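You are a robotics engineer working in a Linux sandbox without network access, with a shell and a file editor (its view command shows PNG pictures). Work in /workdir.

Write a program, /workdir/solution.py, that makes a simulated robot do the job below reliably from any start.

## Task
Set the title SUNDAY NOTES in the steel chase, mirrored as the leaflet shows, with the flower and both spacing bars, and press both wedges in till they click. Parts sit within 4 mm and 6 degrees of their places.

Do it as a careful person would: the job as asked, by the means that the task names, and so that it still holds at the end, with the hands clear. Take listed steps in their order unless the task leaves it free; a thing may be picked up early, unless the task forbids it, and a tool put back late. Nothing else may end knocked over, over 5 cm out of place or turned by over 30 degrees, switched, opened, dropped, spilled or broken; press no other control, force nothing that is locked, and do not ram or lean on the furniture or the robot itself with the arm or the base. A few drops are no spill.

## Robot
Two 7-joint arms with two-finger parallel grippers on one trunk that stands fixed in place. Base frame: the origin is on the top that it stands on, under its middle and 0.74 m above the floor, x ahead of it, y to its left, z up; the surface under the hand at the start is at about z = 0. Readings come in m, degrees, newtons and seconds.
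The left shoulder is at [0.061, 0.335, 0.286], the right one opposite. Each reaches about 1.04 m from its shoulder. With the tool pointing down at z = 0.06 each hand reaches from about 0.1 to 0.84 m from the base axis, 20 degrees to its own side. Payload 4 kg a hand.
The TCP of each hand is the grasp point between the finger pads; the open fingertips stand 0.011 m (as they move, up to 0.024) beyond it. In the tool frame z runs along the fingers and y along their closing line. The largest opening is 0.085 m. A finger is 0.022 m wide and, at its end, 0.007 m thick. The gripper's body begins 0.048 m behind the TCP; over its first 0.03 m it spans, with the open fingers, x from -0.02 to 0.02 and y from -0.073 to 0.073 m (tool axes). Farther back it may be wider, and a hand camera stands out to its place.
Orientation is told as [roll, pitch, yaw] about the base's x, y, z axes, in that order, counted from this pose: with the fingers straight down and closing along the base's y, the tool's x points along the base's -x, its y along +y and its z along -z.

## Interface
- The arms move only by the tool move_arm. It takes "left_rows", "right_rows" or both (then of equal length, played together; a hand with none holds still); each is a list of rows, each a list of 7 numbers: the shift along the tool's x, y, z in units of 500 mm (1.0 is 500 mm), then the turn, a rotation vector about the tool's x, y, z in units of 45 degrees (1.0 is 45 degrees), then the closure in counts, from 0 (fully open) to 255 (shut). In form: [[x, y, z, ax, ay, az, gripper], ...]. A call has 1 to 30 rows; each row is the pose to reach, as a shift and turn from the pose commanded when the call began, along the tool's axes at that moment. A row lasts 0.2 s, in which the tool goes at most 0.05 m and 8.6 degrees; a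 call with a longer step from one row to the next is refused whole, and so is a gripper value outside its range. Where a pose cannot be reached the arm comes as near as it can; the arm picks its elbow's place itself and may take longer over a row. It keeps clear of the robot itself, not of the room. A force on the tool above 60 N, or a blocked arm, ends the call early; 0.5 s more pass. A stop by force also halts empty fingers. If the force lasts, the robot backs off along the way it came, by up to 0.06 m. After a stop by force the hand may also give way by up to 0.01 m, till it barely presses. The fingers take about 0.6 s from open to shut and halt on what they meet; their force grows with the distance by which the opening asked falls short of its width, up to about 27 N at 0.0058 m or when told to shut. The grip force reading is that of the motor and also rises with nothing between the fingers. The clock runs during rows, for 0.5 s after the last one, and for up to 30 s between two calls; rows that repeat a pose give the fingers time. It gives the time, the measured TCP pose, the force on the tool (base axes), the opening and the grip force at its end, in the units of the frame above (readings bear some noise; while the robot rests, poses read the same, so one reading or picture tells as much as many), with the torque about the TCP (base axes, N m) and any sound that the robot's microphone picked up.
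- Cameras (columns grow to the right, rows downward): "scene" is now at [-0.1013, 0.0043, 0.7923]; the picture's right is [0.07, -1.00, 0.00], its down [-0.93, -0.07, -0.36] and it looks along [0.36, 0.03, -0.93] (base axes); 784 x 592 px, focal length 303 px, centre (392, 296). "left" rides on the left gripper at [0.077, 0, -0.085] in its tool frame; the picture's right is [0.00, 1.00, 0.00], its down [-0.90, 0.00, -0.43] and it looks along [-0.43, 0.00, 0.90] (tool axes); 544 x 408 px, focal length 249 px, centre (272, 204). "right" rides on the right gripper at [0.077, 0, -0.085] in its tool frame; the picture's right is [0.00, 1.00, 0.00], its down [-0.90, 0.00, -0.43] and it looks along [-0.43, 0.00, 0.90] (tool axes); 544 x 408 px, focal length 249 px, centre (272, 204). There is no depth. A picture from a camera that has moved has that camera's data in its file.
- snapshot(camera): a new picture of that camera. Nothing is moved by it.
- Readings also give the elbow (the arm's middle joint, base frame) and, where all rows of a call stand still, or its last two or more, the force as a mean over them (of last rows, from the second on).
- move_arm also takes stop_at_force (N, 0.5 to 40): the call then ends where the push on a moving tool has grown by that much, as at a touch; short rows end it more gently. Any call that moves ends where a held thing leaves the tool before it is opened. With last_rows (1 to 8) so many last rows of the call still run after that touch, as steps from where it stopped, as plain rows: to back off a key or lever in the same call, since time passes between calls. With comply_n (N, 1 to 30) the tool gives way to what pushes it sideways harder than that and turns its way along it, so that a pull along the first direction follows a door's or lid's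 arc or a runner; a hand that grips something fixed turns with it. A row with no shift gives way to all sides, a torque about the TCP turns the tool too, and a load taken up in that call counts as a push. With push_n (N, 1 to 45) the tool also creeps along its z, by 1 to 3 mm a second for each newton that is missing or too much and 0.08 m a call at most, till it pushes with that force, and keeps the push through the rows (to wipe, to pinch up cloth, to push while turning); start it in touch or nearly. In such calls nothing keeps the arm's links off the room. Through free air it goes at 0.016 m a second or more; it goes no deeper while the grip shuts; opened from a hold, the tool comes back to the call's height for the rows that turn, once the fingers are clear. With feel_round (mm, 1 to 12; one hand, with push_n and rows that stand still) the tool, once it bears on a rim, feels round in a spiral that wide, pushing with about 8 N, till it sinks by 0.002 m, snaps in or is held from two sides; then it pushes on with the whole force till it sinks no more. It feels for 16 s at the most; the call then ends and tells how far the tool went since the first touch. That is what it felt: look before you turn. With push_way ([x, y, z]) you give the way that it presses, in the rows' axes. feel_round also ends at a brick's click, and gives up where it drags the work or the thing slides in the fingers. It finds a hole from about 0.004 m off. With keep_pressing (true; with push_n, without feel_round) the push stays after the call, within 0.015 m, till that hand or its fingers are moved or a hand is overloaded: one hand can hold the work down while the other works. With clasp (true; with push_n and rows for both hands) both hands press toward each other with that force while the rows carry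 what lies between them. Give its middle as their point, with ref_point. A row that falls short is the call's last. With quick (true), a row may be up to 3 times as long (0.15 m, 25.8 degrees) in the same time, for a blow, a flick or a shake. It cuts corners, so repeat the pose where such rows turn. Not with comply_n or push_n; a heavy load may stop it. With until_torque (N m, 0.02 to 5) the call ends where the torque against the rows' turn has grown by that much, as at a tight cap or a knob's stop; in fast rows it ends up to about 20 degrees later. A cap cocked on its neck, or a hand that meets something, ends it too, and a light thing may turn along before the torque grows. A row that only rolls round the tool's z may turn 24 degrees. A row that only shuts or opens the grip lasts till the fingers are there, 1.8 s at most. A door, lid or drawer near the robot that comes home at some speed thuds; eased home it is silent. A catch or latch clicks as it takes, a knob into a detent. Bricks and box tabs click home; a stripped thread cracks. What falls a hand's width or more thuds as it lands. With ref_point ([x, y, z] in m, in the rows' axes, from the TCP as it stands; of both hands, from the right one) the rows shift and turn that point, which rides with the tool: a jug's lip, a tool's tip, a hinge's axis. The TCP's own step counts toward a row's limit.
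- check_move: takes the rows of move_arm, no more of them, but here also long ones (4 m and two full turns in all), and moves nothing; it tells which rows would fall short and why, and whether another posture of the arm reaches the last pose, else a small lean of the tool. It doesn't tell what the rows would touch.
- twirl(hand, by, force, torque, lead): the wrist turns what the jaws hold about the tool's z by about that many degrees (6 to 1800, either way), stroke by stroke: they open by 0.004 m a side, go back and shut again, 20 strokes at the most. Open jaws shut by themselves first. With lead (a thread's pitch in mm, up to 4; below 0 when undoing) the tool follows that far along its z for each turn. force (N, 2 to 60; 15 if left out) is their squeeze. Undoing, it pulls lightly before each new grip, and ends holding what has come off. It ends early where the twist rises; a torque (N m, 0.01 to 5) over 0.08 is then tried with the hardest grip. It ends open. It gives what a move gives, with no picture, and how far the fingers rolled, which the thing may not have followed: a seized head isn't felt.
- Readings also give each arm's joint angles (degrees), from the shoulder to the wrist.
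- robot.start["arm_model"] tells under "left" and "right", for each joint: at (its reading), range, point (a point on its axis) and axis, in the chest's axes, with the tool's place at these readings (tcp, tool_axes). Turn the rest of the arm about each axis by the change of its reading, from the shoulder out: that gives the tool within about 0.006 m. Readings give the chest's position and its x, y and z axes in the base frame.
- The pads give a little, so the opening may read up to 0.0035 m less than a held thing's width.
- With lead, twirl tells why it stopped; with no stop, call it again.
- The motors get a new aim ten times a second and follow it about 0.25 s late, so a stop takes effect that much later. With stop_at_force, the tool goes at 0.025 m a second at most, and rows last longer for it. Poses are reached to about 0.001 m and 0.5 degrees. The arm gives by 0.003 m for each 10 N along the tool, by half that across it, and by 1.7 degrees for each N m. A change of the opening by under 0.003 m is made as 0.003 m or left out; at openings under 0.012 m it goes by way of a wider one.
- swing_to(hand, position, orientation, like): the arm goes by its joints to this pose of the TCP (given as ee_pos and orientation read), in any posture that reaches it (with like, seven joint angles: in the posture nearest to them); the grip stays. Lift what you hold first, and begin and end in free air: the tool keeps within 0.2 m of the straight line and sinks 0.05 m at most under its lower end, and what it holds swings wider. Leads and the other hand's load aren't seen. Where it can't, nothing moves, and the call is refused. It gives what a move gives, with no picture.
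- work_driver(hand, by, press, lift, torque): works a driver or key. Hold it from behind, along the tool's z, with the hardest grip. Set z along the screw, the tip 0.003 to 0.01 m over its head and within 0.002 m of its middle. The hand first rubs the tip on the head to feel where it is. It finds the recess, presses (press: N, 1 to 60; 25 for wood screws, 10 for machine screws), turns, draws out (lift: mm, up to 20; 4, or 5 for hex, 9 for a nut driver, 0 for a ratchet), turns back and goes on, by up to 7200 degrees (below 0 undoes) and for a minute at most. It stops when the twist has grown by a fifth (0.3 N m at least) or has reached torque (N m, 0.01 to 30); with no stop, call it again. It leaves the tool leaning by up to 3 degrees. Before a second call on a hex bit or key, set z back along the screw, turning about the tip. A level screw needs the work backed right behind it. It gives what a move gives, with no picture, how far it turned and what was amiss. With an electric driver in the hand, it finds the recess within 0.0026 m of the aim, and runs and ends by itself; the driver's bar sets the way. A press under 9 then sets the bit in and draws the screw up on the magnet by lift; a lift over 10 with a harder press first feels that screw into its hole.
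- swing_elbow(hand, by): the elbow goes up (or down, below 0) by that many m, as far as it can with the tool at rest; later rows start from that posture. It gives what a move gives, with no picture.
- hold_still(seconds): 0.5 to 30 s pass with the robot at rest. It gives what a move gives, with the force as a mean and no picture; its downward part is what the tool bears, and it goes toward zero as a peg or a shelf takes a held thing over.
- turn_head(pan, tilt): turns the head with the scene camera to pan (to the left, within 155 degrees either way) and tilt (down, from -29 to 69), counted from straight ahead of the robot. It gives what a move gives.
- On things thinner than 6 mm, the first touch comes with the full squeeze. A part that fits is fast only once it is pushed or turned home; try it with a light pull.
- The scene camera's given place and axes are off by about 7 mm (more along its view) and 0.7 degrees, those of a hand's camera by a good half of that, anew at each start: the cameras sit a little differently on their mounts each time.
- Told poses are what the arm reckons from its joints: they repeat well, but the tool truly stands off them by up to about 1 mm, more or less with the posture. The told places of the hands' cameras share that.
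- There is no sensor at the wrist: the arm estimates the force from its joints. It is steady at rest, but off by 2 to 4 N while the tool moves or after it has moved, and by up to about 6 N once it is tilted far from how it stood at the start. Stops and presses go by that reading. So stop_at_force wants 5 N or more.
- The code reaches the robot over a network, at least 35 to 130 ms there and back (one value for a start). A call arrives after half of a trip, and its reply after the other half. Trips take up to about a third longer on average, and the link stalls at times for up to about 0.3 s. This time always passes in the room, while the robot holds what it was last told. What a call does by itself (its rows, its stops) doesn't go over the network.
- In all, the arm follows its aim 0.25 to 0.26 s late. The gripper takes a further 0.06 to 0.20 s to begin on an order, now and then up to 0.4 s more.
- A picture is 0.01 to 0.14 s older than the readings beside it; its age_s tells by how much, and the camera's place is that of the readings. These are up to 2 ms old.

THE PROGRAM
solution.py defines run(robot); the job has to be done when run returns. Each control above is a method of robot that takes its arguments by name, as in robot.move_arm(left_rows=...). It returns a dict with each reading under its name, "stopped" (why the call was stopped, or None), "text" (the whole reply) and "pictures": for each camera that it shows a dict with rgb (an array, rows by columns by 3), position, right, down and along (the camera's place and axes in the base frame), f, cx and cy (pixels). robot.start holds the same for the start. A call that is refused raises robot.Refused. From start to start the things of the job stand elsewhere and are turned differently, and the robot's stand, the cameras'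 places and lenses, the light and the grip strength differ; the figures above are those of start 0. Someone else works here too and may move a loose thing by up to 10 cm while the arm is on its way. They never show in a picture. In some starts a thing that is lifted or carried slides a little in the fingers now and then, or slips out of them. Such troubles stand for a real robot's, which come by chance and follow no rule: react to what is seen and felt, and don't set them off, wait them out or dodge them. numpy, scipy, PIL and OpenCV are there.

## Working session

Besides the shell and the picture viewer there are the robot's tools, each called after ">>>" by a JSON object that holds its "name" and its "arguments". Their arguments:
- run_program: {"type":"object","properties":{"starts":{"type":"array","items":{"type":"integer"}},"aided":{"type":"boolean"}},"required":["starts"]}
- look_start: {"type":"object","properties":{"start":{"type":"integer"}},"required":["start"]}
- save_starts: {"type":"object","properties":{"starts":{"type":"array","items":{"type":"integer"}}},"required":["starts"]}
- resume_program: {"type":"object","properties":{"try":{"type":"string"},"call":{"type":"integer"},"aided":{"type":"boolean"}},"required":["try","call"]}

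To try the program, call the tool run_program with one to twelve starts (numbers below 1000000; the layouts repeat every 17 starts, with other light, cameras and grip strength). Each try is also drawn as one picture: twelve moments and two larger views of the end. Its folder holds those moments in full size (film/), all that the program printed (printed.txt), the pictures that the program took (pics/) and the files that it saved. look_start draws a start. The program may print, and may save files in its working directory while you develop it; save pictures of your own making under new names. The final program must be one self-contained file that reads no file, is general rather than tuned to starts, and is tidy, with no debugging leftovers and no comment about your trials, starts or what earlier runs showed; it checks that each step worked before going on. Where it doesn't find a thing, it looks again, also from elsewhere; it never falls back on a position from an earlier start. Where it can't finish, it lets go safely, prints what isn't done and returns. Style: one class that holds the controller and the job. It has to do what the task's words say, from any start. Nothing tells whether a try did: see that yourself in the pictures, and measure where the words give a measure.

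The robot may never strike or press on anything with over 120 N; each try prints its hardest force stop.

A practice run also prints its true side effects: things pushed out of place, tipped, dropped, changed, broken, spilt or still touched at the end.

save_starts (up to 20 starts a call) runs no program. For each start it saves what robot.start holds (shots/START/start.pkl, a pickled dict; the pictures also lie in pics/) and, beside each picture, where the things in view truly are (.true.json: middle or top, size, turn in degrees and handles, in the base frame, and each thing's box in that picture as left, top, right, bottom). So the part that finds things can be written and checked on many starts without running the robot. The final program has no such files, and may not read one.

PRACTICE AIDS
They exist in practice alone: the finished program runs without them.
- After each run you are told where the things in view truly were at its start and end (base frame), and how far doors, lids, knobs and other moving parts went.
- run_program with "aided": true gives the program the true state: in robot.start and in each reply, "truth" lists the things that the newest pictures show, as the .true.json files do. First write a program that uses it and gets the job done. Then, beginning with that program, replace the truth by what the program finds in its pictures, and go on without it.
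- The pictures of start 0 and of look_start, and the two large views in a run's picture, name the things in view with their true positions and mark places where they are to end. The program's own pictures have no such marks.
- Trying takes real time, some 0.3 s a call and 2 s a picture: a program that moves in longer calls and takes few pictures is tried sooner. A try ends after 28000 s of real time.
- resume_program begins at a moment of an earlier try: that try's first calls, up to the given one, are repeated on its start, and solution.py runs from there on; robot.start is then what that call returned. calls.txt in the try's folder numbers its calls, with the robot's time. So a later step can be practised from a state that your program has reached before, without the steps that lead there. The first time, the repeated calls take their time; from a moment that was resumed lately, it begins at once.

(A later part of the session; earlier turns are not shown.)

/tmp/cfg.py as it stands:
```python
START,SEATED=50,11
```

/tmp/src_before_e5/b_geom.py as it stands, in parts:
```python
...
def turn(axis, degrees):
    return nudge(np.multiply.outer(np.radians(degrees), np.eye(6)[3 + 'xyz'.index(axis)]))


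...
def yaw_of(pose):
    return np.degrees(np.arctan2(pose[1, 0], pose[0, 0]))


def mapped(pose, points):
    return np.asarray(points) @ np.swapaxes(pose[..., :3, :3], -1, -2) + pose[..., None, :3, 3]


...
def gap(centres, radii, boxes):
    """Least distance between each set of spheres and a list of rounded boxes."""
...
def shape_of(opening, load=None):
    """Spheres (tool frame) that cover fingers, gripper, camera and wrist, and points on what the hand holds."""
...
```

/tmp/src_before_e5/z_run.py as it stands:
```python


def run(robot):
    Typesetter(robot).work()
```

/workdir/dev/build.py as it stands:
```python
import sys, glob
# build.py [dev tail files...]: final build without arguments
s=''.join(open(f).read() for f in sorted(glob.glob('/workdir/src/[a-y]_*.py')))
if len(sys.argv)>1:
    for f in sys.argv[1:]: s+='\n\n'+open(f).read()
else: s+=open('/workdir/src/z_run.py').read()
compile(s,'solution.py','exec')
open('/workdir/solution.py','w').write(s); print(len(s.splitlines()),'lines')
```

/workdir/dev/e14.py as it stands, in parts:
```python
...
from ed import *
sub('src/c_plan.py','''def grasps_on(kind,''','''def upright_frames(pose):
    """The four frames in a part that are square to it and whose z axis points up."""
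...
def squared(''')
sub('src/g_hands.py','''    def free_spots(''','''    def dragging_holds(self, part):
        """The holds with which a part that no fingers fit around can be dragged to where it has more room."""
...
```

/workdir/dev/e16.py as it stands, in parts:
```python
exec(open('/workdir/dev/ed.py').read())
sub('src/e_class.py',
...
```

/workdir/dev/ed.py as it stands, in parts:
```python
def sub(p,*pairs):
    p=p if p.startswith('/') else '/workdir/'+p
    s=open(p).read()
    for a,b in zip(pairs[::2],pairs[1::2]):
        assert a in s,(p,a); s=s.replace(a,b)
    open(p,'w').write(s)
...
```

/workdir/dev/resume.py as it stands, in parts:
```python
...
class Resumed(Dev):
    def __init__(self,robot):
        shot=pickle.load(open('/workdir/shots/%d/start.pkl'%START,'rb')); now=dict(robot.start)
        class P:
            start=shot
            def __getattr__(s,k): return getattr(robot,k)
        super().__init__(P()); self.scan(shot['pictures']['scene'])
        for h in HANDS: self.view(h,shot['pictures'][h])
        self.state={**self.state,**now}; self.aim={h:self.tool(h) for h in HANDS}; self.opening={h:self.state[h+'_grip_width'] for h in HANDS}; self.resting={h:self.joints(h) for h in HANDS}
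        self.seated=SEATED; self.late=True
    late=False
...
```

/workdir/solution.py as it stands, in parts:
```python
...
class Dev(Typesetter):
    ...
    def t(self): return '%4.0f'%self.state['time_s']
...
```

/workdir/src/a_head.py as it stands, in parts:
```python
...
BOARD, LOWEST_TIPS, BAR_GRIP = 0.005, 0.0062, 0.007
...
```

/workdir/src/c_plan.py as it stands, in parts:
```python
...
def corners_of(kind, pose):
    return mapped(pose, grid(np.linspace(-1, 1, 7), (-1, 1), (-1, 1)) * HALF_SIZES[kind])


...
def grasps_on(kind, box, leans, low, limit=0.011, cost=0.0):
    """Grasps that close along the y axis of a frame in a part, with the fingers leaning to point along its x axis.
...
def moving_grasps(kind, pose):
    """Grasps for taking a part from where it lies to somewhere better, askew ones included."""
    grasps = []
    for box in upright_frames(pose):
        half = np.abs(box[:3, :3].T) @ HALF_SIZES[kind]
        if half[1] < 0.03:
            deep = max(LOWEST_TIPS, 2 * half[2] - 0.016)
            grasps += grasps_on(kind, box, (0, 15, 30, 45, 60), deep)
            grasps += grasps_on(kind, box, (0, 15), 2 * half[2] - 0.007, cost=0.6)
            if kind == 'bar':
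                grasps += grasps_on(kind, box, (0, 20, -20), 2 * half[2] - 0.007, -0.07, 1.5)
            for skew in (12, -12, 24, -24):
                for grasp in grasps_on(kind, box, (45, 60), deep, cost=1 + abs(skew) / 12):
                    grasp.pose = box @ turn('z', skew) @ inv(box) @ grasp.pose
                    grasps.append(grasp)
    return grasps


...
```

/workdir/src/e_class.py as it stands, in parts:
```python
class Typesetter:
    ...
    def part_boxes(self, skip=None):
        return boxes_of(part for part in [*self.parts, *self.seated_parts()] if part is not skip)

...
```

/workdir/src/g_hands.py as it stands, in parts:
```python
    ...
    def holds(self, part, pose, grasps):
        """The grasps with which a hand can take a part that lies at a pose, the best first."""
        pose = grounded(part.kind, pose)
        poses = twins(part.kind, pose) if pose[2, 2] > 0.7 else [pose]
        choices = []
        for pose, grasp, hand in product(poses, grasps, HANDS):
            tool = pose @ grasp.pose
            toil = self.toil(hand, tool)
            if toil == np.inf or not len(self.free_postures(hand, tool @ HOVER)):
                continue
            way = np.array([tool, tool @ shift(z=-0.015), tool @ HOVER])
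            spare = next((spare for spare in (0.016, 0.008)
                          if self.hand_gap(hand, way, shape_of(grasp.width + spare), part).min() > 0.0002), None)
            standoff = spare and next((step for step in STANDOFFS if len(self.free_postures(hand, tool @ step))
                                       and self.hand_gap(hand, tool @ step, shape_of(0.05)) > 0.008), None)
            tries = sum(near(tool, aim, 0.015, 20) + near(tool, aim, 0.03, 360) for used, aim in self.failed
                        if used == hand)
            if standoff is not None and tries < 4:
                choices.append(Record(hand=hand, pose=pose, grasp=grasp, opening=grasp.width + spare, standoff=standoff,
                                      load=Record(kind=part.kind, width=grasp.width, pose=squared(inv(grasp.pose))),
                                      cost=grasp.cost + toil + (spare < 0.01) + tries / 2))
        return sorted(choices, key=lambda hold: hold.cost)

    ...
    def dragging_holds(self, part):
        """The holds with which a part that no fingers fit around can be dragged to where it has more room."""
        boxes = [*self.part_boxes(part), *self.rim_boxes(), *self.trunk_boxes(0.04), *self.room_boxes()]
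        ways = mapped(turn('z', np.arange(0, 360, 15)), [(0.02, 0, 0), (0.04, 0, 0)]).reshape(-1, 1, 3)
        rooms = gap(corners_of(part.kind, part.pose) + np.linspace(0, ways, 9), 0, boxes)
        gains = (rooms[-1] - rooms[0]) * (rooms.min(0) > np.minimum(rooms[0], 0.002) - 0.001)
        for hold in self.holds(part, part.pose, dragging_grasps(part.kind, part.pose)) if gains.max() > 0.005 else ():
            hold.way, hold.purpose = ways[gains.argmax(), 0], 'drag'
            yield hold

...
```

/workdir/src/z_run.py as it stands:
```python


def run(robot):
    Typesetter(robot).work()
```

View /workdir/dev/m1.png

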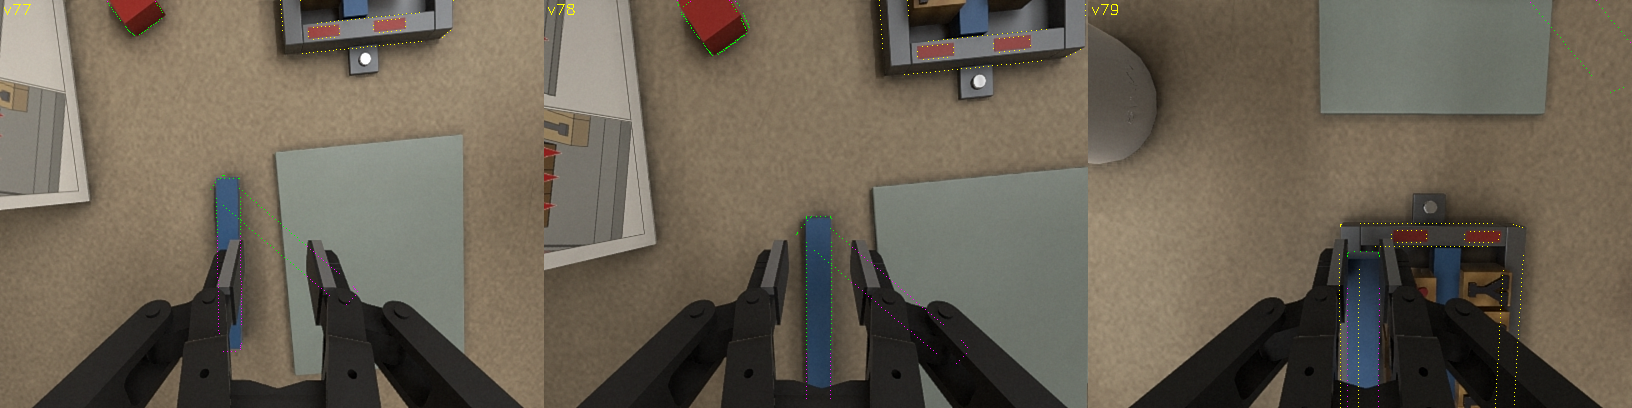

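>>> {"name": "resume_program", "arguments": {"try": "030_start50", "call": 305, "aided": true}}

```text
start 50: the program ran to its end; ended at 1265 s after 613 calls; force stops 0; side effects: none; picture: runs/031_start50/film.png
truly, at the start (base frame, m): letter s block middle [0.402, -0.26, 0.012], turned -78.0 degrees; letter u block middle [0.373, 0.348, 0.017], turned -49.0 degrees; letter n block middle [0.48, -0.253, 0.012], turned -48.0 degrees; letter d block middle [0.184, 0.243, 0.012], turned -2.0 degrees; letter a block middle [0.155, 0.305, 0.012], turned -126.0 degrees; letter y block middle [0.402, -0.014, 0.012], turned 11.0 degrees; spacing bar middle [0.509, 0.434, 0.007], turned 90.0 degrees; letter n block middle [0.335, 0.511, 0.017], turned -102.0 degrees; letter o block middle [0.462, 0.093, 0.012], turned 14.0 degrees; letter t block middle [0.3, 0.177, 0.016], turned -21.0 degrees; letter e block middle [0.402, 0.149, 0.012], turned -7.0 degrees; flower block middle [0.144, -0.005, 0.017], turned -55.0 degrees; spacing bar middle [0.51, -0.144, 0.007], turned -7.0 degrees; locking wedge middle [0.47, 0.169, 0.009], turned 146.0 degrees; locking wedge middle [0.466, 0.278, 0.009], turned -15.0 degrees; type board middle [0.19, -0.107, 0.003], turned -94.0 degrees
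truly, at the end (base frame, m): letter s block middle [0.34, 0.082, 0.016], turned -90.0 degrees; letter u block middle [0.34, 0.103, 0.016], turned -90.0 degrees; letter n block middle [0.34, 0.127, 0.016], turned -90.0 degrees; letter d block middle [0.34, 0.15, 0.016], turned -90.0 degrees; letter a block middle [0.34, 0.173, 0.016], turned -90.0 degrees; letter y block middle [0.34, 0.197, 0.016], turned -90.0 degrees; spacing bar middle [0.264, 0.15, 0.011], turned 90.0 degrees; letter n block middle [0.29, 0.085, 0.016], turned -90.0 degrees; letter o block middle [0.29, 0.109, 0.016], turned 90.0 degrees; letter t block middle [0.29, 0.132, 0.016], turned -90.0 degrees; letter e block middle [0.29, 0.153, 0.016], turned -90.0 degrees; letter s block middle [0.29, 0.172, 0.016], turned 90.0 degrees; flower block middle [0.289, 0.195, 0.016], turned -90.0 degrees; spacing bar middle [0.315, 0.15, 0.011], turned 90.0 degrees; locking wedge middle [0.339, 0.218, 0.021], turned -91.0 degrees; locking wedge middle [0.289, 0.218, 0.021], turned -90.0 degrees
Trouble: stopped in row 7 (right hand): the force on the tool changed by as much as was asked; the commanded pose now lies on the row's line, as far along as the tool got
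Trouble: the wedge does not click
The title is set, and both wedges have clicked.
truth of 16 worst mm/yaw/tilt [1.2 1.  0. ] clicks 2
seated 16 time 1264 pictures 128 cpu 137
```

```bash
cd /workdir && grep -v -E 'chase \[|load moved|^ *[0-9]+   swing|^ *[0-9]+   v[0-9]+:' runs/031_start50/trace.txt | cut -c1-150 | awk '/take |inspect|TROUBLE|push|snap|let go|PUZZLE|short|!/' | sed 's/ cost.*//; s/(.true.*//' ; tail -40 runs/031_start50/trace.txt | cut -c1-160
```

```text
 453   PUZZLE v6-9 Y -> Y True [-58.2  34.8  15.1] [-0.0, -0.0, 1.0] tilt 0 
 462 take Y right [-58.2  34.8  15.1] MOVE lean 0
 491 inspect v14 11 -> 5 [] worst mm 3.7 yaw 1.3 share 0.12 match -0.29
 502   PUZZLE v15-18 E -> E True [ -3.  -15.7  15.9] [-0.0, 0.0, 1.0] tilt 0 
 510 take E right [ -3.  -15.7  15.9] MOVE lean 0
 516    ! move_arm stopped in row 7 (right hand): the force on the tool changed by as muc 
 516 TROUBLE RuntimeError: stopped in row 7 (right hand): the force on the tool changed by as much as w ['advance', 'take', 'take', 'go']
 529   PUZZLE v21-24 E -> block True [  4.9 -13.6  17.7] [-0.97, 0.19, -0.13] tilt 98 
 539 take block right [  4.9 -13.6  17.7] MOVE lean 13
 553   PUZZLE v26-29 E -> E True [ -3.3 -15.6  16. ] [-0.0, -0.0, 1.0] tilt 0 
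 564 take E right [ -3.3 -15.6  16. ] MOVE lean 0
 593   PUZZLE v32-35 O -> O True [ 40.2 -15.7  15.9] [0.0, 0.0, 1.0] tilt 0 
 601 take O right [ 40.2 -15.7  15.9] MOVE lean 0
 630   PUZZLE v38-41 N -> N True [ 65.3 -15.8  16. ] [0.0, 0.0, 1.0] tilt 0 
 639 take N right [ 65.3 -15.8  16. ] MOVE lean 0
 671   PUZZLE v44-47 bar -> bar True [-0.   9.9 11.7] [0.0, 0.0, 1.0] tilt 0 
 682 take bar right [-0.   9.9 11.7] MOVE lean 20
 701 inspect v50 5 -> 5 [] worst mm 1.0 yaw 0.9 share 0.91 match 0.76
 706 take Y right [174.7  34.2  12.2] SET lean 0
 725   let go [-0.6  0.1  0.5] [-0.1  0.   0.1] force [-2.4 -1.6  0.3]
 730 inspect v55 6 -> 6 [] worst mm 0.9 yaw 1.1 share 0.85 match 0.76
 735 take bar right [ -0.2 104.9   6.5] SET lean 0
 765   let go [ 1.1 -0.1  3.6] [0.1 2.6 0.3] force [-2.7 -0.6  1.4]
 770 inspect v60 7 -> 7 [] worst mm 1.5 yaw 0.6 share 0.81 match 0.83
 775 take N right [245.6  70.2  10.5] SET lean 0
 794   let go [0.1 0.2 0.5] [-0.2 -0.3 -0. ] force [ 0.4 -3.4  0.1]
 798 take O right [139.7 105.1  10.3] SET lean 0
 816   let go [-0.7  0.2  0.6] [-0.3 -0.2 -0.1] force [-0.9 -3.1  0.4]
 820 take T right [  22.2 -137.7   13. ] SET lean 0
 838   let go [-2.5  0.1  1.9] [0.1 0.4 0.2] force [-2.8 -0.1  5.1]
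 842 take E right [   0.5 -138.5   13. ] SET lean 0
 853   PUZZLE v74-77 E -> E True [ -5.8 -16.8  15.8] [-0.0, -0.0, 1.0] tilt 0 
 859 take E right [ -5.8 -16.8  15.8] SET lean 10
 876   let go [-1.4 -0.5  0.2] [-0.   0.2 -0.2] force [-0.1 -1.9  0. ]
 897 take S left [-237.5 -176.8   11.2] MOVE lean 60
 921 take S left [210.    0.   11.5] SET lean 0
 939   let go [-0.2  0.6  0.6] [ 0.1  0.1 -0.1] force [ 0.1 -1.1 -0.2]
 943 take * left [ 152.9 -165.9   13.5] SET lean 10
 962   let go [-0.6 -0.1  0.7] [ 0.1 -0.1  0.1] force [ 0.1 -2.7 -0.5]
 968 inspect v93 13 -> 13 [] worst mm 2.1 yaw 0.8 share 0.83 match 0.85
 980 take bar left [-282.3  207.5    7.3] SET lean 19
1003    ! move_arm stopped in row 8 (left hand): the force on the tool changed by as much 
1006   let go [1.7 0.4 2.7] [0.1 2.4 0.2] force [-0.8 -1.2  1.6]
1013 inspect v99 14 -> 14 [] worst mm 1.9 yaw 0.7 share 0.83 match 0.84
1026   PUZZLE v100-103 wedge -> wedge True [-16.6 166.1   9. ] [-1.0, -0.0, 0.0] tilt 90 
1039 take wedge left [-16.6 166.1   9. ] MOVE lean 0
1066   PUZZLE v106-109 wedge -> wedge True [175.5  34.8   9.1] [-1.0, -0.0, 0.0] tilt 90 
1077 take wedge left [175.5  34.8   9.1] ROLL lean 35
1102 take wedge left [175.  35.  17.] SET lean 0
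1118   let go [-0.2 -0.2  1. ] [ 0.   0.1 -0.1] force [ 0.2 -0.2  1.5]
1123    ! move_arm stopped in row 9 (left hand): the force on the tool changed by as much 
1125    push 20 z 62.7 [-2.7  0.  19.3]
1125    ! move_arm  {'heard': 'snap'}
1139   PUZZLE v115-118 wedge -> wedge True [-127.7  161.3    8.6] [-1.0, 0.0, 0.0] tilt 90 
1160 take wedge right [-127.7  161.3    8.6] ROLL lean 35
1182 take wedge right [175.  35.  17.] SET lean 0
1199   let go [-0.6 -0.6  1.5] [-0.1  0.  -0.2] force [0.7 0.1 1.3]
1206    push 20 z 63.5 [-3.3 -3.5 20.9]
1213    push 28 z 62.9 [-4.3 -6.2 28.3]
1220    push 36 z 63.2 [-5.3 -9.5 36. ]
1222 TROUBLE RuntimeError: the wedge does not click ['advance', 'set_part', 'drive_in']
1234   PUZZLE v124-127 wedge -> wedge True [-67.7 -16.2  22.5] [0.0, 0.0, 1.0] tilt 0 
1250    push 20 z 64.0 [-1.5 -7.3 21.5]
1250    ! move_arm  {'heard': 'snap'}
1258 inspect v128 16 -> 16 [] worst mm 1.7 yaw 0.5 share 0.78 match 0.73
1098   put aside [175.  35.  17.]
1102 take wedge left [175.  35.  17.] SET lean 0 cost 1.0
1102   v112: wedge bar? block? wedge
1108   taken True v113 [342.  -24.9  17.1] tilt 0.0 width 30.0
1112   v114 load moved [-0.2 -0.  -0.5] [0.3 3.6 0.1]
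1112   v114 chase [0.2 0.9 0. ] -0.65
1113     at [ 0.1  0.4 24.5] [ 0.  -0.  -0.1] force [1.5 0.4 1.8]
1115     at [-0.2 -0.2  1. ] [ 0.   0.1 -0.1] force [ 0.2 -0.2  1.5]
1118   let go [-0.2 -0.2  1. ] [ 0.   0.1 -0.1] force [ 0.2 -0.2  1.5]
1123    ! move_arm stopped in row 9 (left hand): the force on the tool changed by as much 
1125    push 20 z 62.7 [-2.7  0.  19.3]
1125    ! move_arm  {'heard': 'snap'}
1127 examine wedge [-128.   160.6    7.9] 0
1131   v115: wedge bar?
1139   PUZZLE v115-118 wedge -> wedge True [-127.7  161.3    8.6] [-1.0, 0.0, 0.0] tilt 90 ('true', 'wedge', array([-127.6,  160.3,    7.7]), 90) cpu 6
1153   swing  left 6 s
1160 take wedge right [-127.7  161.3    8.6] ROLL lean 35 cost 2.0
1160   v119: wedge bar?
1167   taken True v120 [466.5 277.6   9. ] tilt 0.0 width 30.0
1178   put aside [175.  35.  17.]
1182 take wedge right [175.  35.  17.] SET lean 0 cost 1.0
1182   v121: bar? wedge
1189   taken True v122 [340.3 -24.6  16.9] tilt 0.0 width 30.0
1193   v123 load moved [-0.3 -0.2 -0. ] [-0.1  7.4 -0.1]
1193   v123 chase [-0.   0.7 -0.3] -0.01
1195     at [-0.8 -0.3 23.4] [-0.2  0.  -0.1] force [ 0.7 -0.9 -0.4]
1197     at [-0.6 -0.6  1.5] [-0.1  0.  -0.2] force [0.7 0.1 1.3]
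1199   let go [-0.6 -0.6  1.5] [-0.1  0.  -0.2] force [0.7 0.1 1.3]
1206    push 20 z 63.5 [-3.3 -3.5 20.9]
1213    push 28 z 62.9 [-4.3 -6.2 28.3]
1220    push 36 z 63.2 [-5.3 -9.5 36. ]
1222 TROUBLE RuntimeError: the wedge does not click ['advance', 'set_part', 'drive_in']
1223 examine wedge [-68.1 -15.9  22.5] 0
1226   v124: bar? wedge
1234   PUZZLE v124-127 wedge -> wedge True [-67.7 -16.2  22.5] [0.0, 0.0, 1.0] tilt 0 ('true', 'wedge', array([-67.8, -16.1,  21.6]), 0) cpu 7
1250    push 20 z 64.0 [-1.5 -7.3 21.5]
1250    ! move_arm  {'heard': 'snap'}
1258   v128 chase [-0.  -0.1 -0.1] -0.02
1258 inspect v128 16 -> 16 [] worst mm 1.7 yaw 0.5 share 0.78 match 0.73
1264   swing  right 5 s
```

```bash
cd /workdir && for r in runs/02[3-6]_*/ runs/030_*/; do awk -v r=$r '/load moved/{lm=$0} /let go/{lg=$0} / push /{n++; p=p" | "$3" "$5" "$6$7$8$9} /snap/{ if(n>1) print r, n, p, "\n     ", lm, "\n     ", lg; t++; n=0; p=""} END{ if(n>0) print r,"UNFINISHED",p}' $r/trace.txt; done | cut -c1-250; grep -h snap runs/02[3-6]_*/trace.txt runs/030_*/trace.txt | wc -l
```

```text
runs/023_start20/ 4  | 20 70.8 [-5.50.819.3] | 28 70.7 [-7.23.827.3] | 36 70.5 [-9.44.435.6] | 20 63.0 [-4.2.221.8] 
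      1080   v156 load moved [ 1.7  0.1 -0.2] [-0.1 -7.7  0.1] 
      1086   let go [0.8 0.1 1.2] [-0. -0.  0.] force [ 2.7 -0.7  2.8]
runs/030_start46/ 2  | 8 40.1 [0.60.77.2] | 20 62.2 [-2.42.319.9] 
       664   v92 load moved [ 0.2 -0.1 -0.7] [ 0.1  2.2 -0. ] 
       669   let go [-0.3 -0.3  0.6] [-0.1 -0.1 -0.1] force [2.6 0.3 1. ]
72
```

```bash
cd /workdir && sed -i 's/self.seated=SEATED; self.late=True/self.seated=SEATED; self.late=self.in_doubt=True/' dev/resume.py && echo 'START,SEATED=50,14' > /tmp/cfg.py && python dev/build.py dev/trace.py /tmp/cfg.py dev/resume.py
```

```text
2129 lines
```

>>> {"name": "resume_program", "arguments": {"try": "030_start50", "call": 436, "aided": true}}

```text
start 50: the program ran to its end; ended at 1240 s after 431 calls; force stops 0; side effects: none; picture: runs/032_start50/film.png
truly, at the start (base frame, m): letter s block middle [0.402, -0.26, 0.012], turned -78.0 degrees; letter u block middle [0.373, 0.348, 0.017], turned -49.0 degrees; letter n block middle [0.48, -0.253, 0.012], turned -48.0 degrees; letter d block middle [0.184, 0.243, 0.012], turned -2.0 degrees; letter a block middle [0.155, 0.305, 0.012], turned -126.0 degrees; letter y block middle [0.402, -0.014, 0.012], turned 11.0 degrees; spacing bar middle [0.509, 0.434, 0.007], turned 90.0 degrees; letter n block middle [0.335, 0.511, 0.017], turned -102.0 degrees; letter o block middle [0.462, 0.093, 0.012], turned 14.0 degrees; letter t block middle [0.3, 0.177, 0.016], turned -21.0 degrees; letter e block middle [0.402, 0.149, 0.012], turned -7.0 degrees; flower block middle [0.144, -0.005, 0.017], turned -55.0 degrees; spacing bar middle [0.51, -0.144, 0.007], turned -7.0 degrees; locking wedge middle [0.47, 0.169, 0.009], turned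 146.0 degrees; locking wedge middle [0.466, 0.278, 0.009], turned -15.0 degrees; type board middle [0.19, -0.107, 0.003], turned -94.0 degrees
truly, at the end (base frame, m): letter s block middle [0.34, 0.082, 0.016], turned -90.0 degrees; letter u block middle [0.34, 0.103, 0.016], turned -90.0 degrees; letter n block middle [0.34, 0.127, 0.016], turned -90.0 degrees; letter d block middle [0.34, 0.15, 0.016], turned -90.0 degrees; letter a block middle [0.34, 0.173, 0.016], turned -90.0 degrees; letter y block middle [0.341, -0.022, 0.012], turned -89.0 degrees; spacing bar middle [0.264, 0.15, 0.011], turned 90.0 degrees; letter n block middle [0.165, 0.045, 0.012], turned -90.0 degrees; letter o block middle [0.376, -0.094, 0.012], turned 91.0 degrees; letter t block middle [0.41, 0.01, 0.012], turned -90.0 degrees; letter e block middle [0.164, 0.13, 0.012], turned -90.0 degrees; letter s block middle [0.164, 0.15, 0.012], turned 90.0 degrees; flower block middle [0.164, 0.172, 0.012], turned -90.0 degrees; spacing bar middle [0.41, 0.151, 0.007], turned -90.0 degrees; locking wedge middle [0.47, 0.169, 0.009], turned 146.0 degrees; locking wedge middle [0.466, 0.278, 0.009], turned -15.0 degrees
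Trouble: no hand can take the bar
Trouble: no hand can take the *
Trouble: no hand can take the bar
Trouble: no hand can take the bar
Trouble: no hand can take the bar
Trouble: no hand can take the bar
Trouble: no hand can take the bar
Trouble: no hand can take the bar
Trouble: no hand can take the bar
Trouble: no hand can take the bar
Trouble: no hand can take the bar
Trouble: no hand can take the bar
Trouble: no hand can take the bar
Trouble: no hand can take the bar
Trouble: no hand can take the bar
Trouble: no hand can take the bar
Trouble: no hand can take the bar
Trouble: no hand can take the bar
Trouble: no hand can take the bar
Trouble: no hand can take the bar
Not set: Y, spacing bar, N, O, T, E, S, flower, spacing bar, wedge, wedge
truth of 5 worst mm/yaw/tilt [0.6 0.2 0. ] clicks 0
seated 5 time 1240 pictures 119 cpu 249
```

```bash
cd /workdir && cut -c1-150 runs/032_start50/trace.txt | awk '/take |taken False|inspect|TROUBLE|snap|DRAG|PUZZLE|short|!|put aside/' | sed 's/ cost.*//; s/(.true.*//; s/  */ /g' | head -120
```

```text
 626 inspect v7 14 -> 5 [] worst mm 5.4 yaw 1.1 share 0.14 match 0.34
 638 PUZZLE v8-11 bar -> bar True [ -0.7 -42. 13.2] [0.0, 0.0, 1.0] tilt 0 
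 638 TROUBLE RuntimeError: no hand can take the bar ['advance']
 657 PUZZLE v12-15 * -> * True [-44.9 -14.8 14.7] [0.0, 0.0, 1.0] tilt 0 
 657 TROUBLE RuntimeError: no hand can take the * ['advance']
 679 PUZZLE v16-19 S -> S True [-22.8 -15. 14.7] [0.0, 0.0, 1.0] tilt 0 
 691 take S right [-22.8 -15. 14.7] MOVE lean 0
 707 put aside [ -0. -140. 11.5]
 724 PUZZLE v23-26 T -> T True [ 15.7 -14.9 15.4] [0.0, -0.0, 1.0] tilt 0 
 732 take T right [ 15.7 -14.9 15.4] MOVE lean 0
 749 put aside [140. 105. 11.5]
 761 PUZZLE v29-32 O -> O True [ 40.7 -16. 15.2] [0.0, -0.0, 1.0] tilt 0 
 770 take O right [ 40.7 -16. 15.2] MOVE lean 0
 787 put aside [245. 70. 11.5]
 800 PUZZLE v35-38 N -> N True [ 64.4 -15.3 15.1] [-0.0, 0.0, 1.0] tilt 0 
 810 take N right [ 64.4 -15.3 15.1] MOVE lean 0
 827 put aside [ 105. -140. 11.5]
 839 PUZZLE v41-44 bar -> bar True [-0.1 10.6 10.8] [0.0, 0.0, 1.0] tilt 0 
 850 take bar right [-0.1 10.6 10.8] MOVE lean 20
 867 put aside [ -0. 105. 7.]
 880 PUZZLE v47-50 bar -> bar True [ 1. -41.3 10. ] [-0.0, -0.0, 1.0] tilt 0 
 880 TROUBLE RuntimeError: no hand can take the bar ['advance']
 900 PUZZLE v51-54 bar -> bar True [ 0.7 -41.2 10.4] [0.0, -0.0, 1.0] tilt 0 
 900 TROUBLE RuntimeError: no hand can take the bar ['advance']
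 921 PUZZLE v55-58 bar -> bar True [ 1. -41.4 10. ] [-0.0, -0.0, 1.0] tilt 0 
 921 TROUBLE RuntimeError: no hand can take the bar ['advance']
 941 PUZZLE v59-62 bar -> bar True [ 0.7 -41.4 10.3] [-0.0, -0.0, 1.0] tilt 0 
 941 TROUBLE RuntimeError: no hand can take the bar ['advance']
 961 PUZZLE v63-66 bar -> bar True [ 0.9 -41.3 9.8] [-0.0, -0.0, 1.0] tilt 0 
 961 TROUBLE RuntimeError: no hand can take the bar ['advance']
 981 PUZZLE v67-70 bar -> bar True [ 0.7 -41.3 10.3] [0.0, 0.0, 1.0] tilt 0 
 981 TROUBLE RuntimeError: no hand can take the bar ['advance']
1001 PUZZLE v71-74 bar -> bar True [ 0.3 -41. 10.5] [-0.0, 0.0, 1.0] tilt 0 
1001 TROUBLE RuntimeError: no hand can take the bar ['advance']
1021 PUZZLE v75-78 bar -> bar True [ 0.9 -41.4 10.4] [-0.0, -0.0, 1.0] tilt 0 
1021 TROUBLE RuntimeError: no hand can take the bar ['advance']
1041 PUZZLE v79-82 bar -> bar True [ 1.1 -41.3 10.6] [0.02, -0.0, 1.0] tilt 1 
1041 TROUBLE RuntimeError: no hand can take the bar ['advance']
1061 PUZZLE v83-86 bar -> bar True [ 0.8 -41.4 10.2] [-0.0, -0.0, 1.0] tilt 0 
1061 TROUBLE RuntimeError: no hand can take the bar ['advance']
1080 PUZZLE v87-90 bar -> bar True [ 0.7 -41.3 10.4] [-0.0, -0.0, 1.0] tilt 0 
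1080 TROUBLE RuntimeError: no hand can take the bar ['advance']
1101 PUZZLE v91-94 bar -> bar True [ 0.8 -41.2 10.5] [0.0, 0.0, 1.0] tilt 0 
1101 TROUBLE RuntimeError: no hand can take the bar ['advance']
1120 PUZZLE v95-98 bar -> bar True [ 1. -41.3 10.5] [0.02, -0.0, 1.0] tilt 1 
1120 TROUBLE RuntimeError: no hand can take the bar ['advance']
1140 PUZZLE v99-102 bar -> bar True [ 0.8 -41.3 10.3] [0.0, -0.0, 1.0] tilt 0 
1140 TROUBLE RuntimeError: no hand can take the bar ['advance']
1161 PUZZLE v103-106 bar -> bar True [ 1. -41.5 10.3] [0.02, 0.0, 1.0] tilt 1 
1161 TROUBLE RuntimeError: no hand can take the bar ['advance']
1181 PUZZLE v107-110 bar -> bar True [ 0.3 -40.5 10.3] [0.0, -0.0, 1.0] tilt 0 
1181 TROUBLE RuntimeError: no hand can take the bar ['advance']
1200 PUZZLE v111-114 bar -> bar True [ 0.4 -41.1 10.4] [-0.0, 0.0, 1.0] tilt 0 
1200 TROUBLE RuntimeError: no hand can take the bar ['advance']
1223 PUZZLE v115-118 bar -> bar True [ 0.7 -41.2 10.1] [-0.0, 0.0, 1.0] tilt 0 
1223 TROUBLE RuntimeError: no hand can take the bar ['advance']
1233 inspect v119 5 -> 5 [] worst mm 1.3 yaw 0.3 share 0.91 match 0.77
```

```bash
cd /workdir && cat > dev/e17.py <<'EOF'
exec(open('/workdir/dev/ed.py').read())
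sub('src/g_hands.py',
'''        ways = mapped(turn('z', np.arange(0, 360, 15)), [(0.02, 0, 0), (0.04, 0, 0)]).reshape(-1, 1, 3)
        rooms = gap(corners_of(part.kind, part.pose) + np.linspace(0, ways, 9), 0, boxes)
        gains = (rooms[-1] - rooms[0]) * (rooms.min(0) > np.minimum(rooms[0], 0.002) - 0.001)
''','''        headings = turn('z', yaw_of(part.pose) + np.arange(0, 360, 15))
        ways = mapped(headings, [(0.02, 0, 0), (0.04, 0, 0)]).reshape(-1, 3)
        sections = corners_of(part.kind, part.pose).reshape(-1, 4, 3)
        rooms = gap(sections + np.linspace(0, ways, 9)[..., None, None, :], 0, boxes)
        gains = (rooms[-1] - rooms[0]).mean(1) * (rooms.min((0, 2)) > min(rooms[0].min(), 0.002) - 0.001)
''',
"hold.way, hold.purpose = ways[gains.argmax(), 0], 'drag'","hold.way, hold.purpose = ways[gains.argmax()], 'drag'",
'''            if standoff is not None and tries < 4:
''','''            if standoff is not None and tries < 4:
                shut = shape_of(grasp.width - 0.002)
                pinches = gap(mapped(tool, shut.centres), shut.radii, self.part_boxes(part)) < 0
''',
"cost=grasp.cost + toil + (spare < 0.01) + tries / 2))","cost=grasp.cost + toil + (spare < 0.01) + tries / 2 + 2 * pinches))")
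sub('src/c_plan.py',
'''            grasps += grasps_on(kind, box, (0, 15), 2 * half[2] - 0.007, cost=0.6)
            if kind == 'bar':
                grasps += grasps_on(kind, box, (0, 20, -20), 2 * half[2] - 0.007, -0.07, 1.5)
''','''            grasps += grasps_on(kind, box, (0, 15), shallow, cost=0.6)
            grasps += grasps_on(kind, box, (0, 20, -20), shallow, -0.07 if kind == 'bar' else -0.004, 1.5)
''',
"deep = max(LOWEST_TIPS, 2 * half[2] - 0.016)","deep, shallow = max(LOWEST_TIPS, 2 * half[2] - 0.016), 2 * half[2] - 0.007")
EOF
python dev/e17.py && python dev/build.py dev/trace.py /tmp/cfg.py dev/resume.py
```

```text
2132 lines
```

>>> {"name": "resume_program", "arguments": {"try": "030_start50", "call": 436, "aided": true}}

```text
start 50: the program ran to its end; ended at 1586 s after 662 calls; force stops 0; side effects: none; picture: runs/033_start50/film.png
truly, at the start (base frame, m): letter s block middle [0.402, -0.26, 0.012], turned -78.0 degrees; letter u block middle [0.373, 0.348, 0.017], turned -49.0 degrees; letter n block middle [0.48, -0.253, 0.012], turned -48.0 degrees; letter d block middle [0.184, 0.243, 0.012], turned -2.0 degrees; letter a block middle [0.155, 0.305, 0.012], turned -126.0 degrees; letter y block middle [0.402, -0.014, 0.012], turned 11.0 degrees; spacing bar middle [0.509, 0.434, 0.007], turned 90.0 degrees; letter n block middle [0.335, 0.511, 0.017], turned -102.0 degrees; letter o block middle [0.462, 0.093, 0.012], turned 14.0 degrees; letter t block middle [0.3, 0.177, 0.016], turned -21.0 degrees; letter e block middle [0.402, 0.149, 0.012], turned -7.0 degrees; flower block middle [0.144, -0.005, 0.017], turned -55.0 degrees; spacing bar middle [0.51, -0.144, 0.007], turned -7.0 degrees;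 locking wedge middle [0.47, 0.169, 0.009], turned 146.0 degrees; locking wedge middle [0.466, 0.278, 0.009], turned -15.0 degrees; type board middle [0.19, -0.107, 0.003], turned -94.0 degrees
truly, at the end (base frame, m): letter s block middle [0.34, 0.082, 0.016], turned -90.0 degrees; letter u block middle [0.34, 0.103, 0.016], turned -90.0 degrees; letter n block middle [0.34, 0.127, 0.016], turned -90.0 degrees; letter d block middle [0.34, 0.15, 0.016], turned -90.0 degrees; letter a block middle [0.34, 0.173, 0.016], turned -90.0 degrees; letter y block middle [0.34, 0.196, 0.016], turned -90.0 degrees; spacing bar middle [0.264, 0.15, 0.011], turned -90.0 degrees; letter n block middle [0.29, 0.087, 0.016], turned -90.0 degrees; letter o block middle [0.29, 0.111, 0.016], turned 90.0 degrees; letter t block middle [0.29, 0.133, 0.016], turned -90.0 degrees; letter e block middle [0.289, 0.154, 0.016], turned -90.0 degrees; letter s block middle [0.289, 0.174, 0.016], turned 90.0 degrees; flower block middle [0.289, 0.196, 0.016], turned -90.0 degrees; spacing bar middle [0.315, 0.15, 0.011], turned -90.0 degrees; locking wedge middle [0.339, 0.218, 0.021], turned 90.0 degrees; locking wedge middle [0.289, 0.218, 0.021], turned -90.0 degrees
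Trouble: no hand can take the bar
Trouble: no hand can take the S
Trouble: no hand can take the bar
The title is set, and both wedges have clicked.
truth of 16 worst mm/yaw/tilt [1.5 0.1 0. ] clicks 2
seated 16 time 1586 pictures 143 cpu 251
```

```bash
cd /workdir && cut -c1-150 runs/033_start50/trace.txt | awk '/take |taken False|inspect|TROUBLE|snap|DRAG|PUZZLE|short|!|put aside/' | sed 's/ cost.*//; s/(.true.*//; s/  */ /g' | head -90
```

```text
 626 inspect v7 14 -> 5 [] worst mm 3.5 yaw 1.0 share 0.13 match 0.25
 638 PUZZLE v8-11 bar -> bar True [ -0.3 -41.9 13. ] [0.0, 0.0, 1.0] tilt 0 
 638 TROUBLE RuntimeError: no hand can take the bar ['advance']
 657 PUZZLE v12-15 * -> * True [-44.4 -15. 15.2] [0.0, 0.0, 1.0] tilt 0 
 669 take * right [-44.4 -15. 15.2] MOVE lean 0
 687 put aside [140. 105. 11.5]
 700 PUZZLE v18-21 S -> S True [-27. -16.1 15.2] [-0.0, 0.0, 1.0] tilt 0 
 723 DRAG S right [-27. -16.1 15.2] -> [-54.9 12.6 15.2] true (array([-29.9, -15.3, 15.4]), 0)
 736 PUZZLE v22-25 S -> S True [-30. -15.4 15.5] [0.0, 0.0, 1.0] tilt 0 
 736 TROUBLE RuntimeError: no hand can take the S ['advance']
 757 PUZZLE v26-29 T -> block True [ 22.2 -13.8 26.6] [0.74, -0.12, 0.66] tilt 49 
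 770 take block right [ 22.2 -13.8 26.6] MOVE lean 23
 770 taken False v30 [290.4 127.9 27.1] tilt 42.2 width 48.3
 782 PUZZLE v31-34 O -> O True [ 40.9 -15.2 15.2] [-0.0, -0.0, 1.0] tilt 0 
 817 take O right [ 40.9 -15.2 15.2] MOVE lean 15
 835 put aside [245. 35. 11.5]
 846 PUZZLE v37-40 N -> N True [ 64.8 -15. 15. ] [-0.0, 0.0, 1.0] tilt 0 
 878 take N right [ 64.8 -15. 15. ] MOVE lean 0
 894 put aside [ -0. -140. 11.5]
 906 PUZZLE v43-46 E -> E True [ -3.8 -15.1 15.2] [0.0, -0.0, 1.0] tilt 0 
 917 take E right [ -3.8 -15.1 15.2] MOVE lean 0
 931 ! move_arm stopped in row 5 (right hand): the force on the tool changed by as muc 
 934 put aside [ 105. -140. 11.5]
 948 PUZZLE v49-52 bar -> bar True [-0.7 10.9 11.3] [0.0, 0.0, 1.0] tilt 0 
 958 take bar right [-0.7 10.9 11.3] MOVE lean 20
 973 put aside [ -0. 105. 7.]
 986 PUZZLE v55-58 bar -> bar True [ -0.3 -41.7 12. ] [0.0, -0.0, 1.0] tilt 0 
 986 TROUBLE RuntimeError: no hand can take the bar ['advance']
1006 PUZZLE v59-62 S -> S True [-29.9 -16.1 15.5] [0.0, -0.0, 1.0] tilt 0 
1017 take S right [-29.9 -16.1 15.5] MOVE lean 0
1035 put aside [210. 105. 11.5]
1046 PUZZLE v65-68 bar -> bar True [ -0. -41.3 11.1] [0.0, 0.0, 1.0] tilt 0 
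1066 DRAG bar right [ -0. -41.3 11.1] -> [ -0.1 -21.3 11.1] true (array([ 0.2, -23.3, 10.4]), 0)
1079 PUZZLE v69-72 bar -> bar True [ -0.3 -23.1 11.3] [-0.0, 0.0, 1.0] tilt 0 
1089 take bar right [ -0.3 -23.1 11.3] MOVE lean 0
1108 put aside [350. 140. 7.]
1112 inspect v75 5 -> 5 [] worst mm 1.6 yaw 0.4 share 0.97 match 0.82
1117 take Y right [172.9 37.1 11.4] SET lean 0
1143 inspect v80 6 -> 6 [] worst mm 1.9 yaw 0.6 share 0.80 match 0.80
1148 take bar right [ 0.1 105.5 7.5] SET lean 0
1178 inspect v85 7 -> 7 [] worst mm 1.0 yaw 0.4 share 0.90 match 0.74
1183 take N right [ -0.8 -140.7 11.8] SET lean 0
1207 take O right [246.5 32.9 10.5] SET lean 0
1230 take T right [ 126.7 -141. 11.3] SET lean 20
1252 take E right [ 101. -140.7 11.5] SET lean 0
1278 take S right [211.6 103.1 11. ] SET lean 0
1305 take * right [140.6 104. 10.3] SET lean 0
1331 inspect v110 13 -> 13 [] worst mm 2.8 yaw 0.7 share 0.85 match 0.74
1347 PUZZLE v111-114 bar -> bar True [353.7 139.6 7. ] [-0.0, 0.0, 1.0] tilt 0 
1354 take bar right [353.7 139.6 7. ] SET lean 0
1388 inspect v119 14 -> 14 [] worst mm 2.3 yaw 0.8 share 0.85 match 0.73
1400 PUZZLE v120-123 wedge -> wedge True [-18.4 164.9 9.6] [1.0, -0.0, -0.0] tilt 90 
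1413 take wedge right [-18.4 164.9 9.6] MOVE lean 0
1430 put aside [175. 35. 9.]
1441 PUZZLE v126-129 wedge -> wedge True [174.4 34.9 9.3] [-1.0, -0.0, 0.0] tilt 90 
1453 take wedge right [174.4 34.9 9.3] ROLL lean 35
1469 put aside [175. 35. 17.]
1474 take wedge right [175. 35. 17.] SET lean 0
1496 ! move_arm {'heard': 'snap'}
1511 PUZZLE v135-137 wedge -> wedge True [-127.1 161.9 8.8] [1.0, -0.0, 0.0] tilt 90 
1526 take wedge right [-127.1 161.9 8.8] ROLL lean 35
1544 put aside [175. 35. 17.]
1548 take wedge right [175. 35. 17.] SET lean 0
1572 ! move_arm {'heard': 'snap'}
1580 inspect v143 16 -> 16 [] worst mm 1.7 yaw 0.6 share 0.85 match 0.78
```

```bash
cd /workdir
awk 'length>120 {print FILENAME":"FNR": "$0}' src/*.py; python dev/build.py; python -m pyflakes solution.py 2>&1 | head; python - <<'EOF'
import ast,re
s=open('/workdir/solution.py').read(); t=ast.parse(s)
names=[]
for n in ast.walk(t):
    if isinstance(n,ast.FunctionDef):
        c=len(re.findall(r'\b'+n.name+r'\b',s))
        if c<2: print('unused',n.name)
        if not ast.get_docstring(n): names.append(n.name)
        args=[a.arg for a in n.args.args]
        used={x.id for x in ast.walk(n) if isinstance(x,ast.Name)}
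        for a in args:
            if a not in used: print('unused arg',n.name,a)
for n in t.body:
    if isinstance(n,ast.Assign):
        for x in ast.walk(n.targets[0]):
            if isinstance(x,ast.Name) and len(re.findall(r'\b'+x.id+r'\b',s))<2: print('unused const',x.id)
print(len(names),'no doc:',' '.join(names))
EOF
```

```text
src/d_vision.py:187:     pose, share = max((fit_edges([view], chase_edges, guess, sigma, (4, 2)) for guess in guesses), key=lambda fit: fit[1])
src/d_vparts.py:148:                 and not any(near(pose, twin, np.inf, 45) for pose in chosen for twin in turn('z', [0, 180]) @ poses[index]):
src/e_class.py:159:         vias = [middle, shoulder + 0.45 * unit((middle - shoulder) * (1, 1, 0) + (0.05, 0, 0)), *mapped(self.chase, VIAS)]
src/f_see.py:25:                 self.colours[camera] = table_colour(view, grid(np.arange(0, 0.55, 0.015), np.arange(-0.3, 0.3, 0.015), [0]))
src/f_see.py:81:             if twin.sure and 'merit' in vars(new) and (twin.kind, abs(twin.pose[2, 2]) > 0.7) in (('wedge', 1), ('bar', 0)):
src/f_see.py:107:         yaw, lean, slant, distance = grid(np.arange(0, 360, 30), (0, 15, -15, 30, -30, 45, 60), (8, 22, 33), distances).T
src/g_hands.py:57:             hold.spots = list(islice((place for place in places if not near(place, pose, 0.04, 25) and wanted(place)), 3))
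src/g_hands.py:68:             hold.targets, hold.purpose = [frame(at=[(0, 0, 0.025), (0, 0, 0.01)]) @ hold.pose @ hold.grasp.tipped], 'tip'
2008 lines
python3.13: No module named pyflakes
unused run
unused __init__
54 no doc: shift turn near yaw_of mapped unit grid arm_model other corners_of boxes_of face_up make_view tone project sample rectangle around chase_edges colour_of part_edges face_ink strike run model beside rated __init__ tool joints rows go set_opening trunk_boxes tall_boxes part_boxes rim_boxes hand_gap arm_gap free_postures table_points knows forget would_show in_the_way can_put holding check_grip seated_parts searches work clear handy onward
```

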